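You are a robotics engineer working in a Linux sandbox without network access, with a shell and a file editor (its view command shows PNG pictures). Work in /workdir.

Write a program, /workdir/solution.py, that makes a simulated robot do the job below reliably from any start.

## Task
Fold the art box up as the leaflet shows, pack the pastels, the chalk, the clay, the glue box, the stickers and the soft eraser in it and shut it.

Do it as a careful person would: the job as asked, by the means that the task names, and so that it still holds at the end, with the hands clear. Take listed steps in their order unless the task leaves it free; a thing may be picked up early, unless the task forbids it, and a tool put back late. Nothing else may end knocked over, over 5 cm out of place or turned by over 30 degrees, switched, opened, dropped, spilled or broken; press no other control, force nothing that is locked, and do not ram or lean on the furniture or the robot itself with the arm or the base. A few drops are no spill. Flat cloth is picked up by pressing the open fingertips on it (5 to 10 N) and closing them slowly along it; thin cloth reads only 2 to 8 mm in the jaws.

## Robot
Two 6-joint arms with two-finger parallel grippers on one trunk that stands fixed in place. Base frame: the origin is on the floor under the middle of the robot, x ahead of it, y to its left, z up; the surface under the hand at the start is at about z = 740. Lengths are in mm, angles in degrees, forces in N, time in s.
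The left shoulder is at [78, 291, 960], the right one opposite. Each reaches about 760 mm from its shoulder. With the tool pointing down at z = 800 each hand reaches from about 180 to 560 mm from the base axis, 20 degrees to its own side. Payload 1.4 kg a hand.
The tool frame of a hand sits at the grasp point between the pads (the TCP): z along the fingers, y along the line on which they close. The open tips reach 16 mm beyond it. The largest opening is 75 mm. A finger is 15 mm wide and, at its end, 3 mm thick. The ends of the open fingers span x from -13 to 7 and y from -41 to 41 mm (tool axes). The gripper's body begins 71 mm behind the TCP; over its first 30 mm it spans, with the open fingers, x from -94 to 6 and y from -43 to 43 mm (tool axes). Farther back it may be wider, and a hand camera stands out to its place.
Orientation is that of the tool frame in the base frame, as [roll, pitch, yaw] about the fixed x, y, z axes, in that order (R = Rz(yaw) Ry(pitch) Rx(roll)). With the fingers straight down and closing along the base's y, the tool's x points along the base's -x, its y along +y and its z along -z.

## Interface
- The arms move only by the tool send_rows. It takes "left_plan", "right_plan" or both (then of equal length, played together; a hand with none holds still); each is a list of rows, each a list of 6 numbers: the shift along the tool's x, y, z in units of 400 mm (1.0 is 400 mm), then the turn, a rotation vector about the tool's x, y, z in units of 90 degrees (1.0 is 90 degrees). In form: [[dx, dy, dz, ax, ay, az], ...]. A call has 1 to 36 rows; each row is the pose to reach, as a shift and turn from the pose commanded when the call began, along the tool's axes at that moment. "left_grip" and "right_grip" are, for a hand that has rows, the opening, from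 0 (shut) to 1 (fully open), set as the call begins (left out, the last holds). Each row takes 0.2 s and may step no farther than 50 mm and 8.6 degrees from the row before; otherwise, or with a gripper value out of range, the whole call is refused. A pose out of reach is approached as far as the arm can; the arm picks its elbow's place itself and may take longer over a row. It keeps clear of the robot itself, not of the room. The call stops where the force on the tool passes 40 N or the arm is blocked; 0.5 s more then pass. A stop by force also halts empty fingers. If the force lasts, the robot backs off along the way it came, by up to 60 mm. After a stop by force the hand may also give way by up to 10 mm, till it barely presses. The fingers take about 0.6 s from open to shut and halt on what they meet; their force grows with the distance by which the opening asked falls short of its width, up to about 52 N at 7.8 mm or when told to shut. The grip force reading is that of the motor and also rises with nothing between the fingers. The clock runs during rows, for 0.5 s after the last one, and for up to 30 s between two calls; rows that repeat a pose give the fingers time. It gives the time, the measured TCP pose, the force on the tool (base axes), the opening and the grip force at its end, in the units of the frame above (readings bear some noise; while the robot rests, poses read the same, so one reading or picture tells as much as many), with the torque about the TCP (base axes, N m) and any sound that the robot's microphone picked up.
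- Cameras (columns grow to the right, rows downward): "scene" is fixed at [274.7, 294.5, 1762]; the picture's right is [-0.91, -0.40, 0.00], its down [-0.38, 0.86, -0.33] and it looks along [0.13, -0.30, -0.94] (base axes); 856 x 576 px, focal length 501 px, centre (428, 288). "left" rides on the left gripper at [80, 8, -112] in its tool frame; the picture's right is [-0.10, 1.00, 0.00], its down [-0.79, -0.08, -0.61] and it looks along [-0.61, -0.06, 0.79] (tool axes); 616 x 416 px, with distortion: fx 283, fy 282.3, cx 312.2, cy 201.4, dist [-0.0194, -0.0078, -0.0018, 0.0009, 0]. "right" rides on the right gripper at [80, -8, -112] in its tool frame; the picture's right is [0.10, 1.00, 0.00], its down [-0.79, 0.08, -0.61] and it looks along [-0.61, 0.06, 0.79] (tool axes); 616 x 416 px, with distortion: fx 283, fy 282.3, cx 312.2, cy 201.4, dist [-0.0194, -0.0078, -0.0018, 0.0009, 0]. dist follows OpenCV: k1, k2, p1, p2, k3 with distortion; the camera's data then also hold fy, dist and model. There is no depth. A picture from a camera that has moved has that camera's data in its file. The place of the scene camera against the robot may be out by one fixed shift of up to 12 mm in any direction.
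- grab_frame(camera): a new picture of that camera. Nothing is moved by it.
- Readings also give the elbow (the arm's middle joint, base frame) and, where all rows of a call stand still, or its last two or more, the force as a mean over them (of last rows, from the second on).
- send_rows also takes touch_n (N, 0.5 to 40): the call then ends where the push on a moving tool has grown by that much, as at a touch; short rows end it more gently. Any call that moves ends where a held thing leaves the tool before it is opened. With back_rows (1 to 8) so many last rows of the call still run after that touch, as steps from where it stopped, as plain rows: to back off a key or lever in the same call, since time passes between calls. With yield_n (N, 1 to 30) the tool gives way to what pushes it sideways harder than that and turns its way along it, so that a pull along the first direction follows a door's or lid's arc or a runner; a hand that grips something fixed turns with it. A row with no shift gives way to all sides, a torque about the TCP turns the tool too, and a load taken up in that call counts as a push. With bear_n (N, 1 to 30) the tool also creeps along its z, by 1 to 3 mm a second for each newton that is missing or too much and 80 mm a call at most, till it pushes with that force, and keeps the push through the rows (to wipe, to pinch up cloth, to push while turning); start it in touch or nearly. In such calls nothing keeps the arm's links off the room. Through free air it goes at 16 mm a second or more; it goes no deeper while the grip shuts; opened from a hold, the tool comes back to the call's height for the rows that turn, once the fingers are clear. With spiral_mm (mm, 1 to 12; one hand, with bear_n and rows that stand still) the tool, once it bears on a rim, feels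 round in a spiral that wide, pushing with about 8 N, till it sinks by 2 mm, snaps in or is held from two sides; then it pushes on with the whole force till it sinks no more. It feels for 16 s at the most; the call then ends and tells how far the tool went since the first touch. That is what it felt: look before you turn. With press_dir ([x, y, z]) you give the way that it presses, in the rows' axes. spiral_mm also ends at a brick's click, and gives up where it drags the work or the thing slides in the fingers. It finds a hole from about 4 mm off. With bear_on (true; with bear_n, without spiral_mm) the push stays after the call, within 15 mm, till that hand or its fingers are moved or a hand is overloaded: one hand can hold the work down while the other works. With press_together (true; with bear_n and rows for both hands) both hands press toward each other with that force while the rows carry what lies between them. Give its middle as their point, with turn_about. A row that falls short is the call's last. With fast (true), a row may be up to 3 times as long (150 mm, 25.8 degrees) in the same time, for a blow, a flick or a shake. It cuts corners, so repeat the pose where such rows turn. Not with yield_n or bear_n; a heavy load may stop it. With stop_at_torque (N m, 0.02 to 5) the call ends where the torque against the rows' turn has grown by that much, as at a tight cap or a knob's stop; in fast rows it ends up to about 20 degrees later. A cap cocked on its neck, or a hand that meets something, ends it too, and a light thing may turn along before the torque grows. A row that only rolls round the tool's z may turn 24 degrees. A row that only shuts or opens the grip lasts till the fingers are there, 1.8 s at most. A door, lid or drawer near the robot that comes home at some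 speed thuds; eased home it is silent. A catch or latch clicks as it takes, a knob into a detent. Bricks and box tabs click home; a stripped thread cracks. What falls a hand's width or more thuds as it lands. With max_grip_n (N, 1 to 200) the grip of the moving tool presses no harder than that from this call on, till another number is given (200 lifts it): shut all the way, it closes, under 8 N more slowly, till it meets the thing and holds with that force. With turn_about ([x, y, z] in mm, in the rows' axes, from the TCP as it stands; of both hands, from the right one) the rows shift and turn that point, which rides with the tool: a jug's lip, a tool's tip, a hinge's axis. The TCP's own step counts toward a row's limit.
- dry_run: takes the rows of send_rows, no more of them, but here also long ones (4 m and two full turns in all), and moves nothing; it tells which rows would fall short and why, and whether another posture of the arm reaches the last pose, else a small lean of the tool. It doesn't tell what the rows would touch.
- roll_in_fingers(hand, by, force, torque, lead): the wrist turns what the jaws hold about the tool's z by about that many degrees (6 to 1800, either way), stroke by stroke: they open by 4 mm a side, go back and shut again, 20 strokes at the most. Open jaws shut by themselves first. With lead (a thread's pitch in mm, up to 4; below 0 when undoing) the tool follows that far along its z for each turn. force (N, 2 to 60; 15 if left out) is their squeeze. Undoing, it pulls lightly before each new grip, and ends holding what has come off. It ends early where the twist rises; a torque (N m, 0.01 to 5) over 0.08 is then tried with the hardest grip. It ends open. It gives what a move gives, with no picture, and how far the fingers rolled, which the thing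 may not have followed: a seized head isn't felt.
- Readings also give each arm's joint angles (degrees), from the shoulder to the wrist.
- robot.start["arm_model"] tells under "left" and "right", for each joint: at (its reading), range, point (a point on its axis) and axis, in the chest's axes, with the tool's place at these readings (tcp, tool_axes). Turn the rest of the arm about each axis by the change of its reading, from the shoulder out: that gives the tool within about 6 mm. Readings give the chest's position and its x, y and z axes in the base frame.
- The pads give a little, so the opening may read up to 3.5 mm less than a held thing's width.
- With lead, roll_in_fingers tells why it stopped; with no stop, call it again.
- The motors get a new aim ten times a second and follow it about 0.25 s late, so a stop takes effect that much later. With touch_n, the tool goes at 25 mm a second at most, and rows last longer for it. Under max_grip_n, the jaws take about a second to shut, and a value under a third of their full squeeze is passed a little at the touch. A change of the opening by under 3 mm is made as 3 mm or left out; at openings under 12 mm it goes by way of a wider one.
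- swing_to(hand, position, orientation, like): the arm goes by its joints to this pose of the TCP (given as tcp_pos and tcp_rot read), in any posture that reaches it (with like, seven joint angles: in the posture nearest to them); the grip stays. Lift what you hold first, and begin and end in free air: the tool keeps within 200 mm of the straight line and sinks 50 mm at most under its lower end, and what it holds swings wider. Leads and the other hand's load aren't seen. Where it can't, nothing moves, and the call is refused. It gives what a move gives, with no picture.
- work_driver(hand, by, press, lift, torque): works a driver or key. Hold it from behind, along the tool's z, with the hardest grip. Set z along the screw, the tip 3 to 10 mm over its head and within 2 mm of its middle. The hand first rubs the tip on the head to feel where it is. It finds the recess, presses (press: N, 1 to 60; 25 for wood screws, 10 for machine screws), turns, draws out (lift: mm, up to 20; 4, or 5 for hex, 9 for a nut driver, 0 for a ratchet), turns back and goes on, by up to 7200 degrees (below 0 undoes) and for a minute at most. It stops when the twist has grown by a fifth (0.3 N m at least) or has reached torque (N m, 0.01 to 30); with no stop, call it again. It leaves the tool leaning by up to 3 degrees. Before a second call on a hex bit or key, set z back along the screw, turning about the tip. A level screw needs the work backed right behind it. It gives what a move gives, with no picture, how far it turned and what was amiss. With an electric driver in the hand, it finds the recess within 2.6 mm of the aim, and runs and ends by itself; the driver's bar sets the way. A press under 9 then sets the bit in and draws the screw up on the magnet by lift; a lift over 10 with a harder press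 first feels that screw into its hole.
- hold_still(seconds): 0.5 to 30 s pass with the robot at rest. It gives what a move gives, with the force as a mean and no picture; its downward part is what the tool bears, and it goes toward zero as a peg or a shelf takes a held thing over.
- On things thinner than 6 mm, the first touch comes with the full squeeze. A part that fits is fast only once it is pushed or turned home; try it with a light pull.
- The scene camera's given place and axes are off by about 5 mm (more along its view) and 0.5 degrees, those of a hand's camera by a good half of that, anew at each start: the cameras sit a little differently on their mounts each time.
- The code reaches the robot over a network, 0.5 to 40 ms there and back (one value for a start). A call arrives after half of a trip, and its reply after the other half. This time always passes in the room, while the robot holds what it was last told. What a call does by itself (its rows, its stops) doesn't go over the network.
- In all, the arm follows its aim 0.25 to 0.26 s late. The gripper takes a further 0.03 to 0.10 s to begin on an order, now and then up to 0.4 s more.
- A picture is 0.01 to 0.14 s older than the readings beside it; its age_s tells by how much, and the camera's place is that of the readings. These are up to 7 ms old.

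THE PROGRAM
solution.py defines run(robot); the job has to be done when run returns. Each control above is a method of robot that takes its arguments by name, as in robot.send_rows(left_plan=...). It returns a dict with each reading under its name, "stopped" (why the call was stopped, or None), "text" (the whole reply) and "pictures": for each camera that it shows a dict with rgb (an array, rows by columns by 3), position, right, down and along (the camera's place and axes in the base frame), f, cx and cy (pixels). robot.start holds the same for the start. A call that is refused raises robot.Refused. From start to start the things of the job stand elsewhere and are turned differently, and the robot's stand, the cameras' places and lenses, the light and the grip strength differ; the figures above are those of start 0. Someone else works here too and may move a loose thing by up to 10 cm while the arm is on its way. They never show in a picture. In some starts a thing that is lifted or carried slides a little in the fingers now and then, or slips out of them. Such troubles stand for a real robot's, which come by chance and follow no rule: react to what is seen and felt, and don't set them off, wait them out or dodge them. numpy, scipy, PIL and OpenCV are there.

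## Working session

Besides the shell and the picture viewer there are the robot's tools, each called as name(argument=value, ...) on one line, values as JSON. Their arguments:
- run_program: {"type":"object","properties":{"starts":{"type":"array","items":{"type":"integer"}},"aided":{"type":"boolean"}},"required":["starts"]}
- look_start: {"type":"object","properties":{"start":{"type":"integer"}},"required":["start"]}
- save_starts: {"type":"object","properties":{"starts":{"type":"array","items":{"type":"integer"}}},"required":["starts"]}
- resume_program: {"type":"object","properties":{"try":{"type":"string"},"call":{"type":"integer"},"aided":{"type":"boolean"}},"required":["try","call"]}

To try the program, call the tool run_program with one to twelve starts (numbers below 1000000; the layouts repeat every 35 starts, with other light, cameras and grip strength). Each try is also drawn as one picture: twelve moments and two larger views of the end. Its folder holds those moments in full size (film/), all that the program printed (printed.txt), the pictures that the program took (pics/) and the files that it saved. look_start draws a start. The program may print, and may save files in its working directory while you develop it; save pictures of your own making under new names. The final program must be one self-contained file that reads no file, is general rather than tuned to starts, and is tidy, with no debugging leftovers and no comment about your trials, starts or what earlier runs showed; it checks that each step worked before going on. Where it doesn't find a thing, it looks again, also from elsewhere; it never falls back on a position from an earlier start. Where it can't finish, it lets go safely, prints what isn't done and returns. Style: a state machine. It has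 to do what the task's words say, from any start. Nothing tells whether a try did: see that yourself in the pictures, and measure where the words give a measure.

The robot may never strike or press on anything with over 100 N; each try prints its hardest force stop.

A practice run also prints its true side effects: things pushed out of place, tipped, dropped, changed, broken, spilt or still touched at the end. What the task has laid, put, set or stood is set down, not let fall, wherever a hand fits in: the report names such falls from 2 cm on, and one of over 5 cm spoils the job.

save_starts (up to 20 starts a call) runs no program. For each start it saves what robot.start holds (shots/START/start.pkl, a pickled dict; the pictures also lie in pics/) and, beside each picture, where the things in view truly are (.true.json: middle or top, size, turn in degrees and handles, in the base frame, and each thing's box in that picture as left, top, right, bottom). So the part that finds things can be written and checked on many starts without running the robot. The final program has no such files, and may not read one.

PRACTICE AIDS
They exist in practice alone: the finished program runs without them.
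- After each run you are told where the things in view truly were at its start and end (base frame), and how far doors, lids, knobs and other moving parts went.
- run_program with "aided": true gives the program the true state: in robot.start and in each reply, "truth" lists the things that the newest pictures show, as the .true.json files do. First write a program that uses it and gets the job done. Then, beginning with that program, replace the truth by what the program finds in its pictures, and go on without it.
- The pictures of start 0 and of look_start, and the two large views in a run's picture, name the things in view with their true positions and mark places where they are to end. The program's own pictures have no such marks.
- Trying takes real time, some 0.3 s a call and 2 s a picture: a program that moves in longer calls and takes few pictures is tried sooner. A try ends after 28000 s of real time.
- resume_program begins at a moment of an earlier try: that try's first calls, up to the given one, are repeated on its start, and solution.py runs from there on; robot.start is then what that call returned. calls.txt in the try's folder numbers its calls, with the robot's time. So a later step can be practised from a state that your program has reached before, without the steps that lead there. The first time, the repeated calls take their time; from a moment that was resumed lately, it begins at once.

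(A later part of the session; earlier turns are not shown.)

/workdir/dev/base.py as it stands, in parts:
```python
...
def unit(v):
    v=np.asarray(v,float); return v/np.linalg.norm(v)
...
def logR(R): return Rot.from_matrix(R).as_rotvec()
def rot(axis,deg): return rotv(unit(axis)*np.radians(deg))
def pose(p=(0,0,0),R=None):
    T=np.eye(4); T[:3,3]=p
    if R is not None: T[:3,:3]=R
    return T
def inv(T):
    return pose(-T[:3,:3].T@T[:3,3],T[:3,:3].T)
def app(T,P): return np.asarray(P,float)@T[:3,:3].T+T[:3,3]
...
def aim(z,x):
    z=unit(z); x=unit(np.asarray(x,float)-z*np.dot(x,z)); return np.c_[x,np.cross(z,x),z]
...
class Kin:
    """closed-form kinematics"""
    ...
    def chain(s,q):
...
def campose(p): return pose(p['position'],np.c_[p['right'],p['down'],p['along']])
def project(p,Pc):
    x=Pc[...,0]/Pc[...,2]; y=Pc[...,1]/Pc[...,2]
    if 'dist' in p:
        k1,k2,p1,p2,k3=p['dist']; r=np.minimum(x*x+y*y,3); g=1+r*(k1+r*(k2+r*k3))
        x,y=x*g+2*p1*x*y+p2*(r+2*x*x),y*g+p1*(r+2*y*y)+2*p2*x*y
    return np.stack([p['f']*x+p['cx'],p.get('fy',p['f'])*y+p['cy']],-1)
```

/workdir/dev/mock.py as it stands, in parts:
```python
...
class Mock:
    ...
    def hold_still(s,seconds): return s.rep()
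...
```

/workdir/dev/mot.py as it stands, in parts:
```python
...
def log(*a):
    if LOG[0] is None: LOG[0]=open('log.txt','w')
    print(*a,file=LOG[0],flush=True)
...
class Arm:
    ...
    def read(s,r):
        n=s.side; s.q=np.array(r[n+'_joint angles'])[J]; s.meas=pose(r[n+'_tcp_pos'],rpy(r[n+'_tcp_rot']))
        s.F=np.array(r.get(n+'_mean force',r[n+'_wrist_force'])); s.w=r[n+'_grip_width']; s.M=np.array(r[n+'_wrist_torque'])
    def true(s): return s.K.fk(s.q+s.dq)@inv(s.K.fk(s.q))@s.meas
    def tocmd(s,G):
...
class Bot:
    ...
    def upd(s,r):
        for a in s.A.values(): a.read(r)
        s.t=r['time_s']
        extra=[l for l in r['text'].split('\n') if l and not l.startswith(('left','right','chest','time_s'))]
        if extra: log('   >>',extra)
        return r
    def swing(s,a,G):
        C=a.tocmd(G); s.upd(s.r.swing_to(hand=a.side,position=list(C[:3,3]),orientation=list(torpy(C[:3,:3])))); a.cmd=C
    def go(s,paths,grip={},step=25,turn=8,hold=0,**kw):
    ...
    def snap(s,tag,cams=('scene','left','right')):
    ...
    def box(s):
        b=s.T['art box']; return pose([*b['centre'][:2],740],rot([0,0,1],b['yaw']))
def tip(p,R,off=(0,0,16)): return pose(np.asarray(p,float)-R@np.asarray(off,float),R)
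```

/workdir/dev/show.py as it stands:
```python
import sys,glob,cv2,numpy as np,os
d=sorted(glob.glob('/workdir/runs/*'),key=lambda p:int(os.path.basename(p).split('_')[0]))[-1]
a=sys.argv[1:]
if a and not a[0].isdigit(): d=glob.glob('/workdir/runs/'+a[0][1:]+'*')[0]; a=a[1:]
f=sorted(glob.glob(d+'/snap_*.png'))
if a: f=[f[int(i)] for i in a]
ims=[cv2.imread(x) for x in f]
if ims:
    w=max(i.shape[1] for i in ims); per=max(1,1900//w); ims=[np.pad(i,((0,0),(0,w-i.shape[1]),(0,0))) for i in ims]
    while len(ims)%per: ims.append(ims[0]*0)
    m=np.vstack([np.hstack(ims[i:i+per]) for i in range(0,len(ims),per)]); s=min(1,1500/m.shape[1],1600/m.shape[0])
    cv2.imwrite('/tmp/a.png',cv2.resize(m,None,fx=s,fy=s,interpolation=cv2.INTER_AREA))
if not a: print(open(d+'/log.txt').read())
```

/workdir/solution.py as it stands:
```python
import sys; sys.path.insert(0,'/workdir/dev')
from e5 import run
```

resume_program(try="015_start25", call=46, aided=true)

```text
start 25: the program ran to its end; ended at 152 s after 59 calls; force stops 0; side effects: art box left side is still touched; picture: runs/018_start25/film.png
truly, at the start (base frame, mm): art box middle [461.0, -111.0, 741.0], turned 0.0 degrees; pastels middle [312.0, 308.0, 748.0], turned 93.0 degrees; art box inside top [461.0, -110.0, 743.0], turned 0.0 degrees; chalk middle [594.0, 296.0, 750.0], turned -97.0 degrees; clay middle [423.0, 337.0, 749.0], turned -167.0 degrees; glue box middle [413.0, -396.0, 750.0], turned 1.0 degrees; stickers middle [310.0, -307.0, 750.0], turned -9.0 degrees; soft eraser middle [554.0, -418.0, 748.0], turned -25.0 degrees; art box left front ear middle [332.0, -223.0, 741.0], turned to -0.0 degrees (shut 90.0, open 0.0); art box left side middle [333.0,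 -110.0, 741.0], turned to 0.0 degrees (shut 90.0, open 0.0); art box front wall middle [460.0, -225.0, 741.0], turned to -0.0 degrees (shut 90.0, open 0.0); art box wall top middle [460.0, -255.0, 741.0], turned to -0.0 degrees (shut 90.0, open 0.0); art box inner wall middle [460.0, -284.0, 741.0], turned to -0.0 degrees (shut 90.0, open 0.0); art box left back ear middle [334.0, 2.0, 741.0], turned to 0.0 degrees (shut 90.0, open 0.0); art box back wall middle [462.0, 2.0, 741.0], turned to -0.0 degrees (shut 90.0, open 0.0); art box right front ear middle [588.0, -225.0, 741.0], turned to -0.0 degrees (shut 90.0, open 0.0)
truly, at the end (base frame, mm): art box middle [405.0, -99.0, 742.0], turned -22.0 degrees; art box inside top [406.0, -97.0, 743.0], turned -22.0 degrees; chalk middle [594.0, 296.0, 750.0], turned -97.0 degrees; clay middle [423.0, 337.0, 749.0], turned -167.0 degrees; glue box middle [413.0, -396.0, 750.0], turned 1.0 degrees; stickers middle [305.0, -314.0, 750.0], turned -15.0 degrees; soft eraser middle [554.0, -418.0, 748.0], turned -25.0 degrees; art box left side middle [307.0, -59.0, 768.0], turned to 79.9 degrees (shut 90.0, open 0.0); art box left front ear middle [261.0, -162.0, 767.0], turned to -7.0 degrees (shut 90.0, open 0.0); art box left back ear middle [346.0, 46.0, 767.0], turned to -7.1 degrees (shut 90.0, open 0.0); art box front wall middle [363.0, -204.0, 742.0], turned to 0.5 degrees (shut 90.0, open 0.0); art box wall top middle [351.0, -232.0, 742.0], turned to 0.0 degrees (shut 90.0, open 0.0); art box back wall middle [448.0, 6.0, 742.0], turned to 0.1 degrees (shut 90.0, open 0.0); art box inner wall middle [340.0, -259.0, 743.0], turned to 0.0 degrees (shut 90.0, open 0.0); art box lid middle [489.0, 106.0, 741.0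], turned to 0.0 degrees (shut 90.0, open 0.0); art box right lid wing middle [599.0, 65.0, 742.0], turned to 1.4 degrees (shut 90.0, open 0.0)
truly, parts that move: art box left front ear turns from 90 (shut) to 0 (open) degrees: -0 at the start, -19 to -0 on the way, -7 at the end; art box left side turns from 90 (shut) to 0 (open) degrees: 0 at the start, 0 to 146.4 on the way, 79.9 at the end; art box front wall turns from 90 (shut) to 0 (open) degrees: -0 at the start, -0 to 0.9 on the way, 0.5 at the end; art box wall top turns from 90 (shut) to 0 (open) degrees: -0 at the start, -0 to -0 on the way, 0 at the end; art box inner wall turns from 90 (shut) to 0 (open) degrees: -0 at the start, -0 to -0 on the way, 0 at the end; art box left back ear turns from 90 (shut) to 0 (open) degrees: 0 at the start, -19.1 to 0 on the way, -7.1 at the end; art box back wall turns from 90 (shut) to 0 (open) degrees: -0 at the start, -0.5 to 1.8 on the way, 0.1 at the end; art box right front ear turns from 90 (shut) to 0 (open) degrees: -0 at the start, -0 to 0.6 on the way, 0.6 at the end
```

```bash
cd /workdir/dev; python3 show.py; python3 show.py 8 10 12 13
```

```text
SNAP 0 pre ([492.0, -104.0, 742.0], 1.0, 0) {'ls': 52.0, 'fw': 0.6, 'rlw': 1.0}
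SNAP 1 moved ([405.0, -109.0, 742.0], -21.0, 0) {'ls': 88.6, 'fw': 0.9, 'rlw': 1.0}
110 [-0.5 -0.   3.2] [-17.  -3.   5.] [-0.  -1.5 -0.1]
SNAP 2 held 110 ([405.0, -111.0, 742.0], -22.0, 0) {'ls': 107.9, 'fw': 0.8}
SNAP 3 after 30 s ([403.0, -110.0, 742.0], -22.0, 0) {'ls': 61.8, 'fw': 0.6}
110 [-0.6  0.1  3.1] [-23.  -3.   1.] [ 0.3 -1.7 -0.7]
SNAP 4 held 110 ([406.0, -109.0, 742.0], -22.0, 0) {'ls': 107.8, 'fw': 0.6}
SNAP 5 repeat ([404.0, -109.0, 742.0], -22.0, 0) {'ls': 61.5, 'fw': 0.6}
110 [-0.9 -0.4  3.7] [-24.   0.   1.] [ 0.3 -1.5 -0.4]
SNAP 6 held 110 ([407.0, -107.0, 742.0], -22.0, 0) {'ls': 108.0, 'fw': 0.6}
SNAP 7 repeat ([405.0, -107.0, 742.0], -22.0, 0) {'ls': 61.3}
130 [-0.6 -0.3  3.2] [-17.  -7.  -1.] [ 0.3 -1.4 -0.6]
SNAP 8 held 130 ([407.0, -105.0, 742.0], -22.0, 0) {'ls': 127.9, 'rs': 8.0}
SNAP 9 free ([406.0, -105.0, 742.0], -22.0, 0) {'ls': 64.5, 'rlw': 0.8}
145 [-2.4 -0.4  4.6] [-23. -68. -33.] [ 0.3 -1.3  0.3]
SNAP 10 held 145 ([408.0, -102.0, 742.0], -22.0, 0) {'ls': 141.8, 'lfe': -8.7, 'lbe': -8.7, 'rs': 8.0, 'rfe': 0.6}
SNAP 11 free ([406.0, -101.0, 742.0], -22.0, 0) {'ls': 74.5, 'lfe': -0.8, 'lbe': -0.8, 'rlw': 0.8}
155 [-3.  -1.4  9. ] [-63. -91. -14.] [ 0.7 -1.7  0.5]
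SNAP 12 held 155 ([410.0, -99.0, 747.0], -22.0, 3) {'ls': 146.4, 'lfe': -19.0, 'fw': 0.6, 'lbe': -19.1, 'rs': 8.0}
SNAP 13 free ([404.0, -99.0, 742.0], -22.0, 0) {'ls': 80.3, 'lfe': -7.0, 'lbe': -7.1, 'fw': 0.6, 'rlw': 1.4}
```

View /tmp/a.png

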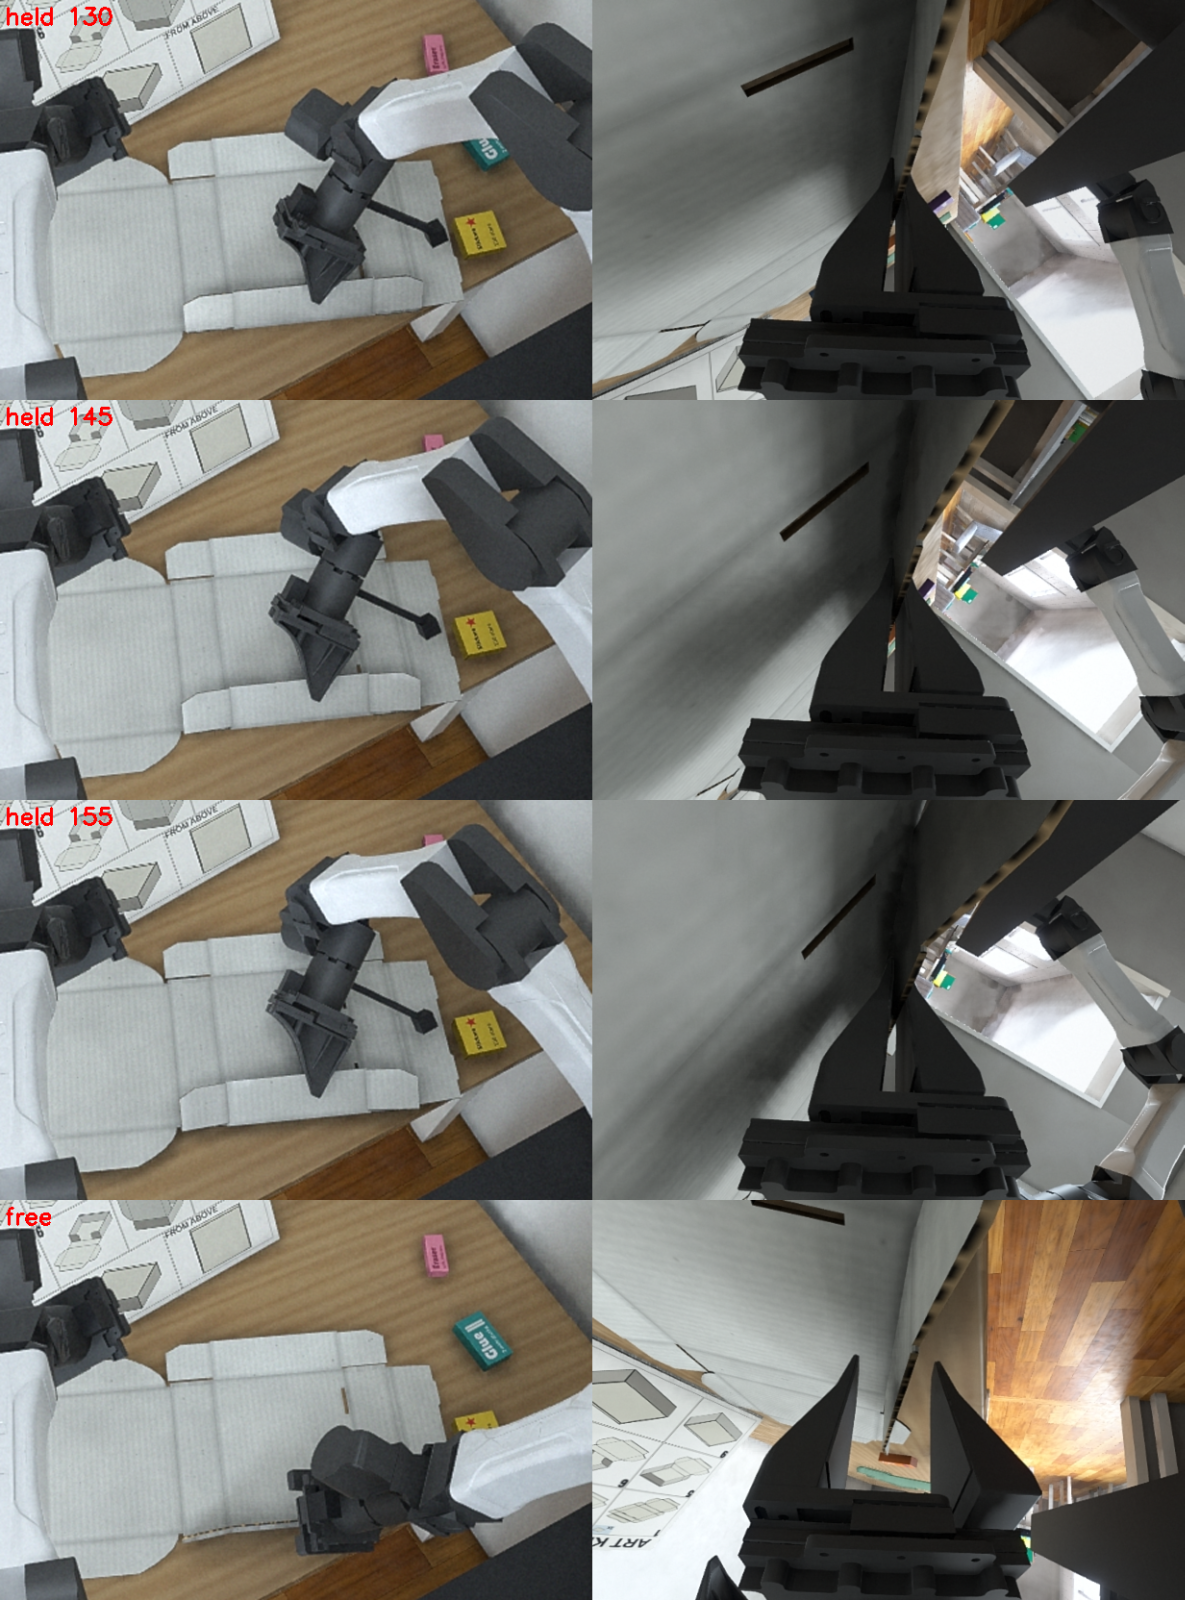

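```bash
cd /workdir/dev; grep -n send_rows ../runs/018_start25/calls.txt | tail -3; cat > e6.py <<'E'
from mot import *
def run(robot):
    b=Bot(robot); L,R=b.L,b.R
    R0=aim([0,0,-1],[0,-1,0]); TP=(0,0,14)
    def N(ang,B,z=1.4,back=0): return B@tip([-101.5,0,z],rot([0,1,0],ang-90),(0,0,0))@pose([0,-10,24+back],rot([1,0,0],30)@R0)@pose([0,0,-14])
    B=pose([400,-110,740],rot([0,0,1],-22)); R.cmd=R.tocmd(N(80,B))
    def rel(a,tag):
        b.go({R:N(a,B)},hold=1)
        for w in (15,30,50,70): b.go({R:N(a,B)},{R:w},hold=2)
        b.snap(tag+' %d'%a,('right',)); b.go({R:N(a,B)},{R:0},hold=3)
    def bend(a,t=0):
        b.go({R:N(a,B,-2)},hold=3,turn=6)
        if t: b.upd(robot.hold_still(seconds=t))
        log(a,R.F,R.M*100,np.degrees(logR(R.true()[:3,:3]@N(a,B)[:3,:3].T))); b.snap('held %d'%a,('right',))
    rel(95,'rel'); rel(105,'rel'); rel(62,'rel'); rel(90,'rel'); bend(140,30); rel(100,'rel'); bend(140,0); rel(100,'rel'); bend(45); rel(50,'rel')
E
python3 mock.py e6
```

```text
101:101 148.3 s send_rows
102:102 150.0 s send_rows
105:105 151.7 s send_rows
mock ok
```

resume_program(try="018_start25", call=105, aided=true)

```text
start 25: the program ran to its end; ended at 252 s after 56 calls; force stops 0; side effects: art box left side is still touched; picture: runs/019_start25/film.png
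truly, at the start (base frame, mm): art box middle [461.0, -111.0, 741.0], turned 0.0 degrees; pastels middle [312.0, 308.0, 748.0], turned 93.0 degrees; art box inside top [461.0, -110.0, 743.0], turned 0.0 degrees; chalk middle [594.0, 296.0, 750.0], turned -97.0 degrees; clay middle [423.0, 337.0, 749.0], turned -167.0 degrees; glue box middle [413.0, -396.0, 750.0], turned 1.0 degrees; stickers middle [310.0, -307.0, 750.0], turned -9.0 degrees; soft eraser middle [554.0, -418.0, 748.0], turned -25.0 degrees; art box left front ear middle [332.0, -223.0, 741.0], turned to -0.0 degrees (shut 90.0, open 0.0); art box left side middle [333.0, -110.0, 741.0], turned to 0.0 degrees (shut 90.0, open 0.0); art box front wall middle [460.0, -225.0, 741.0], turned to -0.0 degrees (shut 90.0, open 0.0); art box wall top middle [460.0, -255.0, 741.0], turned to -0.0 degrees (shut 90.0, open 0.0); art box inner wall middle [460.0, -284.0, 741.0], turned to -0.0 degrees (shut 90.0, open 0.0); art box left back ear middle [334.0, 2.0, 741.0], turned to 0.0 degrees (shut 90.0, open 0.0); art box back wall middle [462.0, 2.0, 741.0], turned to -0.0 degrees (shut 90.0, open 0.0); art box right front ear middle [588.0, -225.0, 741.0], turned to -0.0 degrees (shut 90.0, open 0.0)
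truly, at the end (base frame, mm): art box middle [406.0, -99.0, 742.0], turned -22.0 degrees; art box inside top [406.0, -98.0, 743.0], turned -22.0 degrees; chalk middle [594.0, 296.0, 750.0], turned -97.0 degrees; clay middle [423.0, 337.0, 749.0], turned -167.0 degrees; glue box middle [413.0, -396.0, 750.0], turned 1.0 degrees; stickers middle [300.0, -313.0, 750.0], turned -8.0 degrees; soft eraser middle [554.0, -418.0, 748.0], turned -25.0 degrees; art box left side middle [298.0, -56.0, 764.0], turned to 55.9 degrees (shut 90.0, open 0.0); art box left front ear middle [254.0, -160.0, 762.0], turned to -5.3 degrees (shut 90.0, open 0.0); art box left back ear middle [338.0, 49.0, 762.0], turned to -5.1 degrees (shut 90.0, open 0.0); art box front wall middle [363.0, -205.0, 742.0], turned to 0.2 degrees (shut 90.0, open 0.0); art box wall top middle [352.0, -232.0, 742.0], turned to 0.7 degrees (shut 90.0, open 0.0); art box back wall middle [448.0, 6.0, 742.0], turned to -0.0 degrees (shut 90.0, open 0.0); art box inner wall middle [341.0, -260.0, 743.0], turned to 0.9 degrees (shut 90.0, open 0.0); art box lid middle [488.0, 106.0, 742.0], turned to -0.0 degrees (shut 90.0, open 0.0); art box right lid wing middle [599.0, 65.0, 742.0], turned to 1.1 degrees (shut 90.0, open 0.0)
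truly, parts that move: art box left front ear turns from 90 (shut) to 0 (open) degrees: -0 at the start, -18.6 to -0 on the way, -5.3 at the end; art box left side turns from 90 (shut) to 0 (open) degrees: 0 at the start, 0 to 146.2 on the way, 55.9 at the end; art box front wall turns from 90 (shut) to 0 (open) degrees: -0 at the start, -0 to 3 on the way, 0.2 at the end; art box wall top turns from 90 (shut) to 0 (open) degrees: -0 at the start, -0 to 9.1 on the way, 0.7 at the end; art box inner wall turns from 90 (shut) to 0 (open) degrees: -0 at the start, -0 to 7.6 on the way, 0.9 at the end; art box left back ear turns from 90 (shut) to 0 (open) degrees: 0 at the start, -18.7 to 0 on the way, -5.1 at the end; art box back wall turns from 90 (shut) to 0 (open) degrees: -0 at the start, -0.6 to 2.1 on the way, -0 at the end; art box right front ear turns from 90 (shut) to 0 (open) degrees: -0 at the start, -0 to -0 on the way, -0 at the end
```

```bash
cd /workdir/dev; python3 show.py
```

```text
SNAP 0 rel 95 ([404.0, -102.0, 742.0], -22.0, 0) {'ls': 81.9, 'lfe': -6.8, 'lbe': -6.8, 'wt': 0.8, 'iw': 1.0}
SNAP 1 rel 105 ([408.0, -103.0, 742.0], -21.0, 0) {'ls': 81.9, 'lfe': -6.8, 'lbe': -6.8, 'wt': 0.8, 'iw': 1.0}
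SNAP 2 rel 62 ([405.0, -101.0, 742.0], -22.0, 0) {'ls': 64.5, 'lfe': -6.8, 'lbe': -6.8, 'wt': 0.8, 'iw': 1.0}
SNAP 3 rel 90 ([404.0, -101.0, 742.0], -22.0, 0) {'ls': 81.9, 'lfe': -6.8, 'lbe': -6.8, 'wt': 0.8, 'iw': 1.0}
140 [-0.5  0.3  2.3] [-17. -12.   0.] [-0.1 -0.3 -0.4]
SNAP 4 held 140 ([406.0, -101.0, 742.0], -22.0, 0) {'ls': 138.7, 'lfe': -8.2, 'wt': 0.8, 'lbe': -8.4, 'iw': 0.9, 'rs': 7.8}
SNAP 5 rel 100 ([407.0, -103.0, 742.0], -22.0, 0) {'ls': 81.9, 'lfe': -7.1, 'lbe': -7.1, 'wt': 0.7, 'iw': 0.9}
140 [-1.3 -0.1  2.1] [-12. -11.   7.] [-0.5 -0.1 -0.1]
SNAP 6 held 140 ([405.0, -101.0, 742.0], -22.0, 0) {'ls': 138.7, 'lfe': -7.8, 'wt': 0.7, 'lbe': -7.9, 'iw': 0.9, 'rs': 7.8}
SNAP 7 rel 100 ([406.0, -103.0, 742.0], -22.0, 0) {'ls': 81.9, 'lfe': -7.1, 'lbe': -7.1, 'wt': 0.7, 'iw': 0.9}
45 [0.9 0.4 2.9] [-11.   6.  -1.] [ 2.6  5.2 -0.5]
SNAP 8 held 45 ([408.0, -100.0, 742.0], -22.0, 0) {'ls': 50.5, 'lfe': -5.3, 'lbe': -5.3, 'wt': 0.7, 'iw': 0.9, 'rlw': 1.1}
SNAP 9 rel 50 ([405.0, -99.0, 742.0], -22.0, 0) {'ls': 64.5, 'lfe': -5.3, 'lbe': -5.1, 'wt': 0.7, 'iw': 0.9}
```

```bash
cd /workdir/dev; cat > geo.py <<'E'
from base import *
TABLE=740.; CARD=2.8; TIP=14.
def mirror(pts): return pts+[(u,-v) for u,v in pts[::-1]]
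# name: parent, hinge middle and outward direction in the parent's (u,v), outline in its own (u,v)
EAR=[(0,-23.2),(59.9,-23.2),(59.9,14.5),(39.9,24.5),(0,24.5)]
WING=[(0,-75.5),(12.9,-71.8),(27.9,-56.4),(44.6,-26.8),(44.6,57.8),(0,75.3)]
flip=lambda pts:[(u,-v) for u,v in pts[::-1]]
PANELS={'floor':(None,(0,0),0,mirror([(-101.5,-86.6),(101.5,-86.6)])),
 'far':('floor',(101.5,0),0,mirror([(0,-83.2),(52.8,-83.2)])),
 'near':('floor',(-101.5,0),180,mirror([(0,-83.2),(52.8,-83.2)])),
 'far front ear':('far',(26.4,-83.2),-90,EAR),'far back ear':('far',(26.4,83.2),90,flip(EAR)),
 'near front ear':('near',(26.4,83.2),90,flip(EAR)),'near back ear':('near',(26.4,-83.2),-90,EAR),
 'front':('floor',(0,-86.6),-90,mirror([(0,-101.5),(53.1,-101.5)])),
 'top':('front',(53.1,0),0,mirror([(0,-99),(6.8,-99)])),
 'inner':('top',(6.8,0),0,mirror([(0,-98.6),(50.1,-95.7)])),
 'back':('floor',(0,86.6),90,mirror([(0,-101.5),(53.1,-101.5)])),
 'lid':('back',(53.1,0),0,mirror([(0,-97.1),(163.1,-97.1)])),
 'flap':('lid',(163.1,0),0,mirror([(0,-92.2),(45,-80.3)])),
 'far wing':('lid',(81.5,-97.1),-90,WING),'near wing':('lid',(81.5,97.1),90,flip(WING))}
def frames(B,ang):
    """pose of every panel; B is the floor's mid-plane"""
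    F={'floor':B}
    for n,(par,at,turn,_) in PANELS.items():
        if par: F[n]=F[par]@pose([*at,0],rot([0,0,1],turn)@rot([0,1,0],-ang.get(n,0)))
    return F
def hand_balls(side,w):
    """spheres (x,y,z,r) in the tool frame"""
    S=[]
    for s in (-1,1):
        for z,xs,r in ((10,(-5,3),3),(0,(-13,1),4.5),(-15,(-24,-12,0),6.5),(-32,(-36,-19,-3),10),(-50,(-50,-29,-8),14)):
            S+=[(x,s*(w/2+r),z,r) for x in xs]
    S+=[(x,y,-84,20) for x in (-76,-44,-12) for y in (-26,0,26)]
    S+=[(-44,0,z,36) for z in (-125,-160,-185)]
    c=8 if side=='left' else -8
    S+=[(80,c,-112,19),(45,c*.6,-118,9),(15,c*.3,-124,9)]
    return np.array(S,float)
def balls(K,side,q,w):
    T,P,A=K.chain(q); H=hand_balls(side,w)
    link=[(*(P[3]+(P[2]-P[3])*f),r) for f,r in ((0,42),(.2,36),(.4,36),(.6,38),(.8,42),(1,48))]+[(*((P[3]+P[4])/2),38)]+[(*(P[2]+(P[1]-P[2])*f),42) for f in (.3,.6)]
    return np.vstack([np.c_[app(T,H[:,:3]),H[:,3]],link])
E
cat > t9.py <<'E'
from geo import *
ims=[]
for s in (8,30,25,19):
    d=pickle.load(open(f'../shots/{s}/start.pkl','rb')); p=d['pictures']['scene']; im=p['rgb'][:,:,::-1].copy(); C=inv(campose(p))
    for side in('left','right'):
        K=Kin(d,side); Bs=balls(K,side,np.array(d[side+'_joint angles'])[J],75); Pc=app(C,Bs[:,:3]); uv=project(p,Pc)
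        for (u,v),r,z in zip(uv,Bs[:,3],Pc[:,2]):
            if z>50: cv2.circle(im,(int(u),int(v)),int(r*p['f']/z),(0,255,0),1)
    for z in (893,793):
        P=np.array([[160,-440,z],[160,440,z],[-100,440,z],[-100,-440,z],[160,-440,z]],float); P=np.concatenate([np.linspace(a,b,40) for a,b in zip(P,P[1:])]); Pc=app(C,P)
        for u,v in project(p,Pc[Pc[:,2]>50]): cv2.circle(im,(int(u),int(v)),1,(0,0,255),-1)
    ims.append(im)
cv2.imwrite('/tmp/a.png',np.vstack([np.hstack(ims[:2]),np.hstack(ims[2:])]))
E
python3 t9.py
```

```text
(no output)
```

View /tmp/a.png

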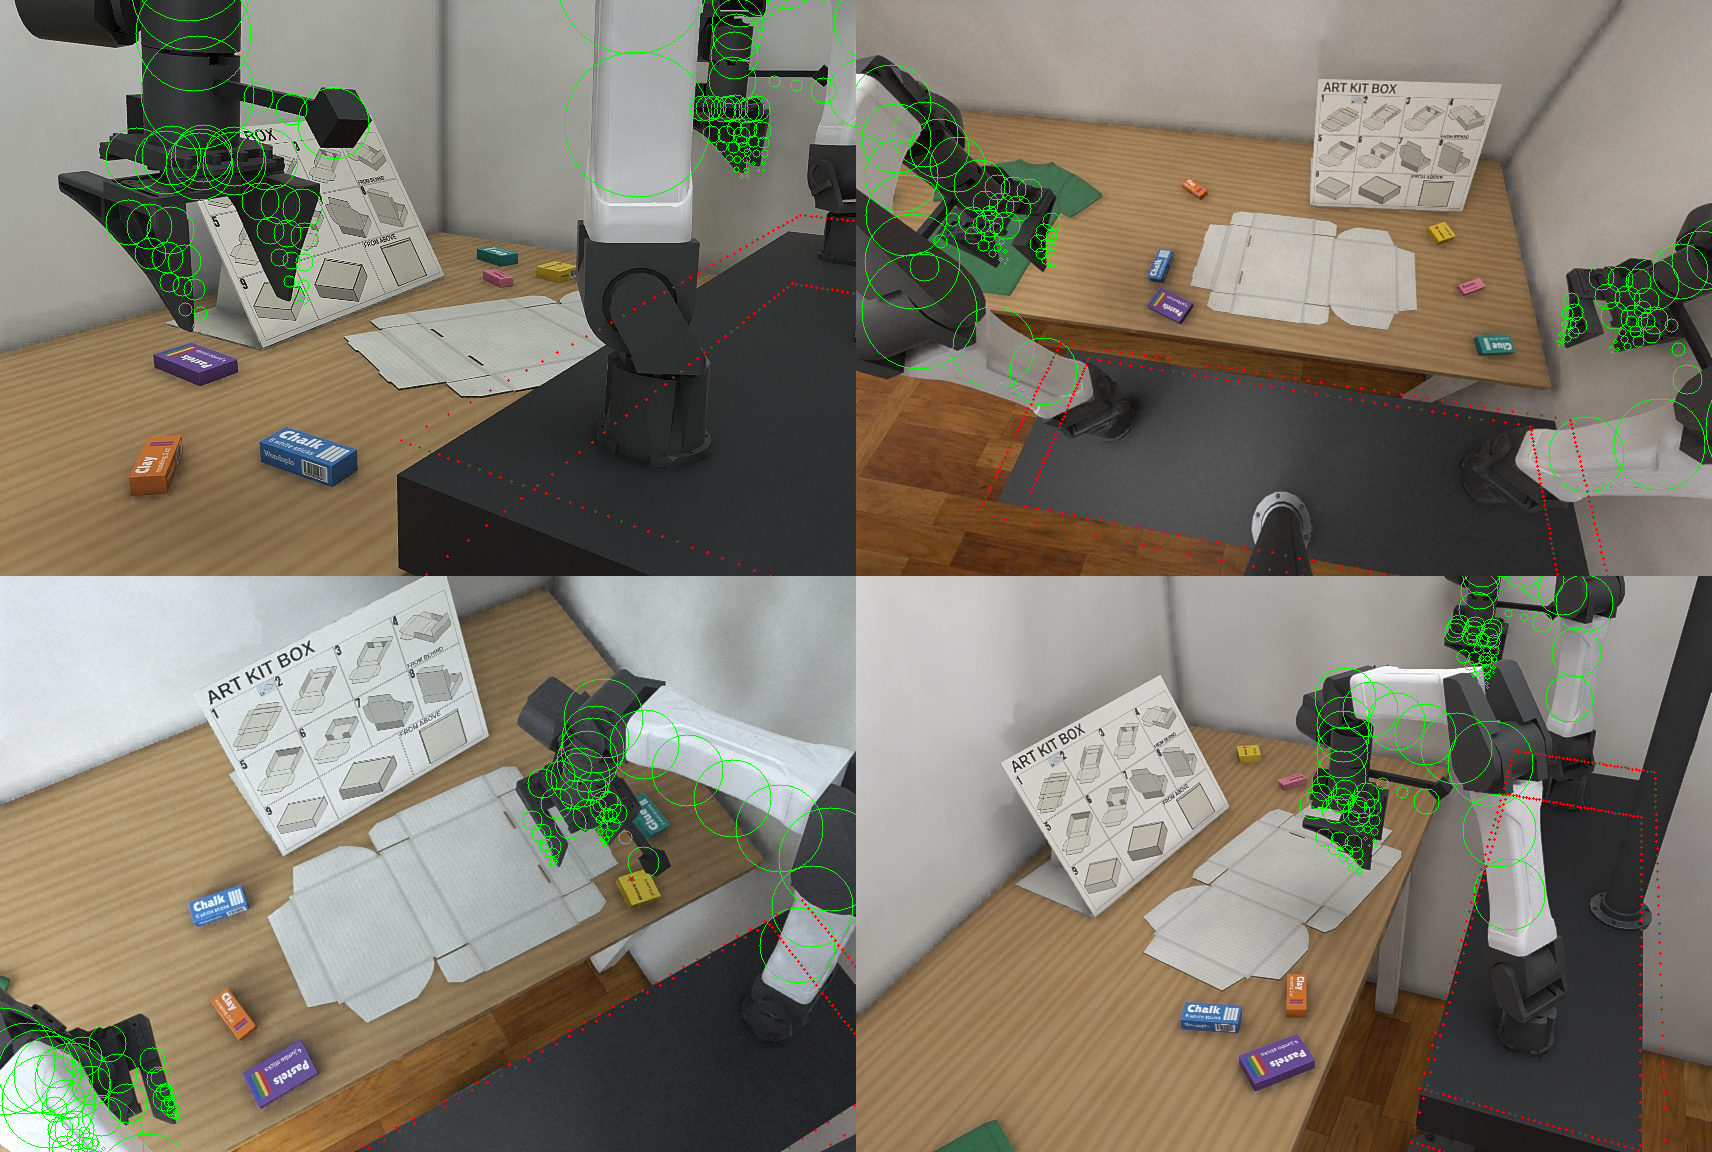

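```bash
cd /workdir/dev; python3 - <<'E'
s=open('geo.py').read()
s=s.replace("(-50,(-50,-29,-8),14)):","(-50,(-50,-29,-8),14),(-61,(-80,),11)):")
s=s.replace("""    link=[(*(P[3]+(P[2]-P[3])*f),r) for f,r in ((0,42),(.2,36),(.4,36),(.6,38),(.8,42),(1,48))]+[(*((P[3]+P[4])/2),38)]""","""    up=unit(np.cross(P[3]-P[2],A[2])); back=-K.sg*A[4]
    link=[(*(P[3]+(P[2]-P[3])*f+up*h),r) for f,h,r in ((0,0,42),(.2,12,36),(.4,24,36),(.6,36,38),(.8,48,42),(1,20,55))]+[(*(P[4]+back*55),38),(*(P[3]+back*45),34)]""")
s+='''
def pinch(P,u,v,slant=0,side=1):
    """tool pose with the fingertips at (u,v) of panel P, the hand leaning toward side*v, the camera on that side"""
    c,s=np.cos(np.radians(slant)),np.sin(np.radians(slant))
    return P@pose([u,v,0],aim([-c,-s*side,0],[-s,c*side,0]))@pose([0,0,-TIP])
SLAB=(np.array([-110,-455,825.]),np.array([155,455,890.]))
def slab_gap(S):
    d=np.maximum(np.maximum(SLAB[0]-S[:,:3],S[:,:3]-SLAB[1]),0); return (np.linalg.norm(d,axis=1)-S[:,3]).min()
'''
open('geo.py','w').write(s)
E
cat > t10.py <<'E'
from geo import *
K={s:Kin(None,s) for s in('left','right')}
def m(side,G,w=3):
    q,e=K[side].ik(G)
    return int(min(e,slab_gap(balls(K[side],side,q,w))))
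def best(side,fn,cands): return max((min(m(side,G) for G in fn(c)),c) for c in cands)
for x in (380,410,440,470):
  for y in (-100,-30,40):
    out=[]
    for yaw in (0,-12,-24):
        B=pose([x,y,741.4],rot([0,0,1],yaw)); P=lambda n,a:frames(B,{n:a})[n]
        a=best('right',lambda c:[pinch(P('near',a),24,c[1],c[0],1) for a in (75,110,145)],[(d,v) for d in (30,) for v in (0,40)])
        b=best('right',lambda c:[pinch(P('far',a),24,c[1],c[0],-1) for a in (90,110,145)]+[pose(B[:3,:3]@[45,0,-20])@pinch(P('far',80),24,c[1],c[0],-1)],[(d,v) for d in (30,) for v in (-40,)])
        e=[]
        for n,side in (('far front ear','right'),('near front ear','right'),('far back ear','left'),('near back ear','left')):
            def f(c):
                out=[]
                for a in (35,100,160):
                    E=frames(B,{'far':88,'near':88,n:a})[n]; up=np.sign(E[2,1]); out.append(E@pose([36,up*4,0],aim([0,-up,0],[c,0,0]))@pose([0,0,-TIP]))
                return out
            e.append(best(side,f,(1,-1)))
        out.append(f'{yaw}: N{a[0]} F{b[0]} ears'+str([k[0] for k in e]))
    print(x,y,' | '.join(out))
E
python3 t10.py
```

```text
380 -100 0: N5 F7 ears[33, 38, -7, 18] | -12: N19 F13 ears[23, 32, -20, 35] | -24: N29 F15 ears[13, 15, -32, 36]
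380 -30 0: N5 F0 ears[25, 37, 11, 27] | -12: N27 F20 ears[14, 19, 0, 44] | -24: N28 F27 ears[3, 0, -12, 45]
380 40 0: N5 F-10 ears[9, 26, 26, 39] | -12: N29 F11 ears[6, 8, 15, 50] | -24: N28 F34 ears[-4, -9, 4, 50]
410 -100 0: N-3 F-7 ears[22, 46, -19, 21] | -12: N11 F10 ears[24, 36, -32, 30] | -24: N30 F20 ears[14, 17, -38, 25]
410 -30 0: N-3 F-14 ears[11, 40, -1, 30] | -12: N17 F5 ears[16, 22, -13, 43] | -24: N28 F27 ears[5, 4, -24, 41]
410 40 0: N-7 F-24 ears[-3, 29, 13, 41] | -12: N22 F-3 ears[8, 12, 1, 48] | -24: N27 F19 ears[-3, -5, -8, 47]
440 -100 0: N-14 F-22 ears[7, 50, -31, 18] | -12: N2 F-4 ears[19, 37, -44, 20] | -24: N24 F15 ears[14, 20, -49, 14]
440 -30 0: N-18 F-28 ears[-2, 42, -14, 33] | -12: N7 F-9 ears[10, 25, -26, 39] | -24: N29 F12 ears[6, 7, -37, 35]
440 40 0: N-19 F-38 ears[-16, 31, 0, 43] | -12: N8 F-17 ears[-3, 15, -12, 45] | -24: N27 F5 ears[-1, -2, -21, 43]
470 -100 0: N-29 F-37 ears[-6, 46, -44, 8] | -12: N-7 F-19 ears[5, 39, -56, 8] | -24: N14 F0 ears[15, 21, -60, 3]
470 -30 0: N-24 F-43 ears[-16, 41, -27, 34] | -12: N-5 F-23 ears[-3, 27, -35, 29] | -24: N24 F-2 ears[7, 10, -45, 23]
470 40 0: N-25 F-52 ears[-29, 30, -14, 42] | -12: N-9 F-31 ears[-16, 17, -26, 40] | -24: N18 F-9 ears[-2, 0, -35, 38]
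```

```bash
cd /workdir/dev; cat > e7.py <<'E'
from mot import *
def run(robot):
    b=Bot(robot); L,R=b.L,b.R; B=pose([461,-111,740],rot([0,0,1],-0.4)); TP=(0,0,14)
    b.swing(R,pose([300,-300,900],aim([0,0,-1],[-1,0,0])))
    for Rr,F in ((aim([0,0,-1],[-1,0,0]),6),(aim([0.4,0.3,-1],[-1,0,0]),6),(aim([0.4,0.3,-1],[-1,0,0]),15)):
        b.snap('a',('scene',)); B=b.box(); H=np.array([0,55,0.])
        b.go({R:B@tip(H+[0,0,60],Rr)},{R:0}); b.go({R:B@tip(H+[0,0,10],Rr)},hold=2)
        b.go({R:[B@tip(H+[0,0,2],Rr),(B@tip(H+[0,0,2],Rr),[0,0,-F],TP)]},step=5,hold=2); log(R.F,app(inv(B)@R.true(),TP))
        b.go({R:(B@tip(H+[-25,0,2],Rr),[-.3*F,0,-F],TP)},step=5,hold=2); log(R.F,app(inv(B)@R.true(),TP)); b.snap('b',('scene',))
        b.go({R:(B@tip(H+[10,0,2],Rr),[.3*F,0,-F],TP)},step=5,hold=2); log(R.F,app(inv(B)@R.true(),TP)); b.snap('c',('scene',))
        b.go({R:[B@tip(H+[10,0,2],Rr),B@tip(H+[10,0,40],Rr)]})
E
python3 mock.py e7
```

```text
mock ok
```

run_program(starts=[25], aided=true)

```text
start 25: the program ran to its end; ended at 47 s after 28 calls; force stops 0; side effects: none; picture: runs/020_start25/film.png
truly, at the start (base frame, mm): art box middle [461.0, -111.0, 741.0], turned 0.0 degrees; pastels middle [312.0, 308.0, 748.0], turned 93.0 degrees; art box inside top [461.0, -110.0, 743.0], turned 0.0 degrees; chalk middle [594.0, 296.0, 750.0], turned -97.0 degrees; clay middle [423.0, 337.0, 749.0], turned -167.0 degrees; glue box middle [413.0, -396.0, 750.0], turned 1.0 degrees; stickers middle [310.0, -307.0, 750.0], turned -9.0 degrees; soft eraser middle [554.0, -418.0, 748.0], turned -25.0 degrees; art box left front ear middle [332.0, -223.0, 741.0], turned to -0.0 degrees (shut 90.0, open 0.0); art box left side middle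 [333.0, -110.0, 741.0], turned to 0.0 degrees (shut 90.0, open 0.0); art box front wall middle [460.0, -225.0, 741.0], turned to -0.0 degrees (shut 90.0, open 0.0); art box wall top middle [460.0, -255.0, 741.0], turned to -0.0 degrees (shut 90.0, open 0.0); art box inner wall middle [460.0, -284.0, 741.0], turned to -0.0 degrees (shut 90.0, open 0.0); art box left back ear middle [334.0, 2.0, 741.0], turned to 0.0 degrees (shut 90.0, open 0.0); art box back wall middle [462.0, 2.0, 741.0], turned to -0.0 degrees (shut 90.0, open 0.0); art box right front ear middle [588.0, -225.0, 741.0], turned to -0.0 degrees (shut 90.0, open 0.0)
truly, at the end (base frame, mm): art box middle [454.0, -109.0, 742.0], turned -1.0 degrees; pastels middle [312.0, 308.0, 748.0], turned 93.0 degrees; art box inside top [454.0, -107.0, 743.0], turned -1.0 degrees; chalk middle [594.0, 296.0, 750.0], turned -97.0 degrees; clay middle [423.0, 337.0, 749.0], turned -167.0 degrees; glue box middle [413.0, -396.0, 750.0], turned 1.0 degrees; stickers middle [310.0, -307.0, 750.0], turned -9.0 degrees; soft eraser middle [554.0, -418.0, 748.0], turned -25.0 degrees; art box back wall middle [456.0, 4.0, 741.0], turned to -0.0 degrees (shut 90.0, open 0.0); art box right side middle [582.0, -110.0, 742.0], turned to 0.0 degrees (shut 90.0, open 0.0); art box right back ear middle [584.0, 2.0, 742.0], turned to 0.0 degrees (shut 90.0, open 0.0); art box left side middle [326.0, -108.0, 742.0], turned to 0.0 degrees (shut 90.0, open 0.0); art box left back ear middle [328.0, 5.0, 742.0], turned to 0.0 degrees (shut 90.0, open 0.0); art box front wall middle [453.0, -222.0, 742.0], turned to 0.0 degrees (shut 90.0, open 0.0); art box lid middle [457.0, 112.0, 741.0], turned to 0.0 degrees (shut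 90.0, open 0.0); art box wall top middle [453.0, -252.0, 742.0], turned to 0.0 degrees (shut 90.0, open 0.0)
truly, parts that move: art box left front ear turns from 90 (shut) to 0 (open) degrees: -0 at the start, -0 to -0 on the way, -0 at the end; art box left side turns from 90 (shut) to 0 (open) degrees: 0 at the start, 0 to 0 on the way, 0 at the end; art box front wall turns from 90 (shut) to 0 (open) degrees: -0 at the start, -0 to -0 on the way, 0 at the end; art box wall top turns from 90 (shut) to 0 (open) degrees: -0 at the start, -0 to -0 on the way, 0 at the end; art box inner wall turns from 90 (shut) to 0 (open) degrees: -0 at the start, -0 to -0 on the way, -0 at the end; art box left back ear turns from 90 (shut) to 0 (open) degrees: 0 at the start, 0 to 0 on the way, 0 at the end; art box back wall turns from 90 (shut) to 0 (open) degrees: -0 at the start, -0 to -0 on the way, -0 at the end; art box right front ear turns from 90 (shut) to 0 (open) degrees: -0 at the start, -0 to -0 on the way, -0 at the end
```

```bash
cd /workdir/dev; python3 show.py
```

```text
SNAP 0 a ([461.0, -111.0, 741.0], 0.0, 0) {}
[-0.7 -0.6  5.3] [-0.6 53.7  2.4]
[4.5 0.9 5.2] [-17.2  54.6   2.9]
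SNAP 1 b ([450.0, -111.0, 741.0], -1.0, 0) {}
[-3.7 -1.3  4.8] [ 5.6 54.1  2.8]
SNAP 2 c ([465.0, -110.0, 741.0], 0.0, 0) {}
SNAP 3 a ([465.0, -110.0, 742.0], 0.0, 0) {}
[ 0.  -0.   6.2] [-0.8 53.8  4.5]
[3.3 0.3 5.2] [-19.3  53.6   4.4]
SNAP 4 b ([451.0, -111.0, 741.0], -1.0, 0) {}
[-4.5 -0.9  7.1] [-4.4 52.4  4.1]
SNAP 5 c ([460.0, -109.0, 741.0], -1.0, 0) {}
SNAP 6 a ([461.0, -109.0, 742.0], -1.0, 0) {}
[ 0.  -0.2 16.1] [-3.5 51.4  2.6]
[ 6.2 -0.5 13. ] [-18.9  49.8   0.7]
SNAP 7 b ([453.0, -110.0, 741.0], -1.0, 0) {}
[-7.8 -2.  19.1] [-8.7 48.5  2.5]
SNAP 8 c ([453.0, -110.0, 741.0], -1.0, 0) {}
```

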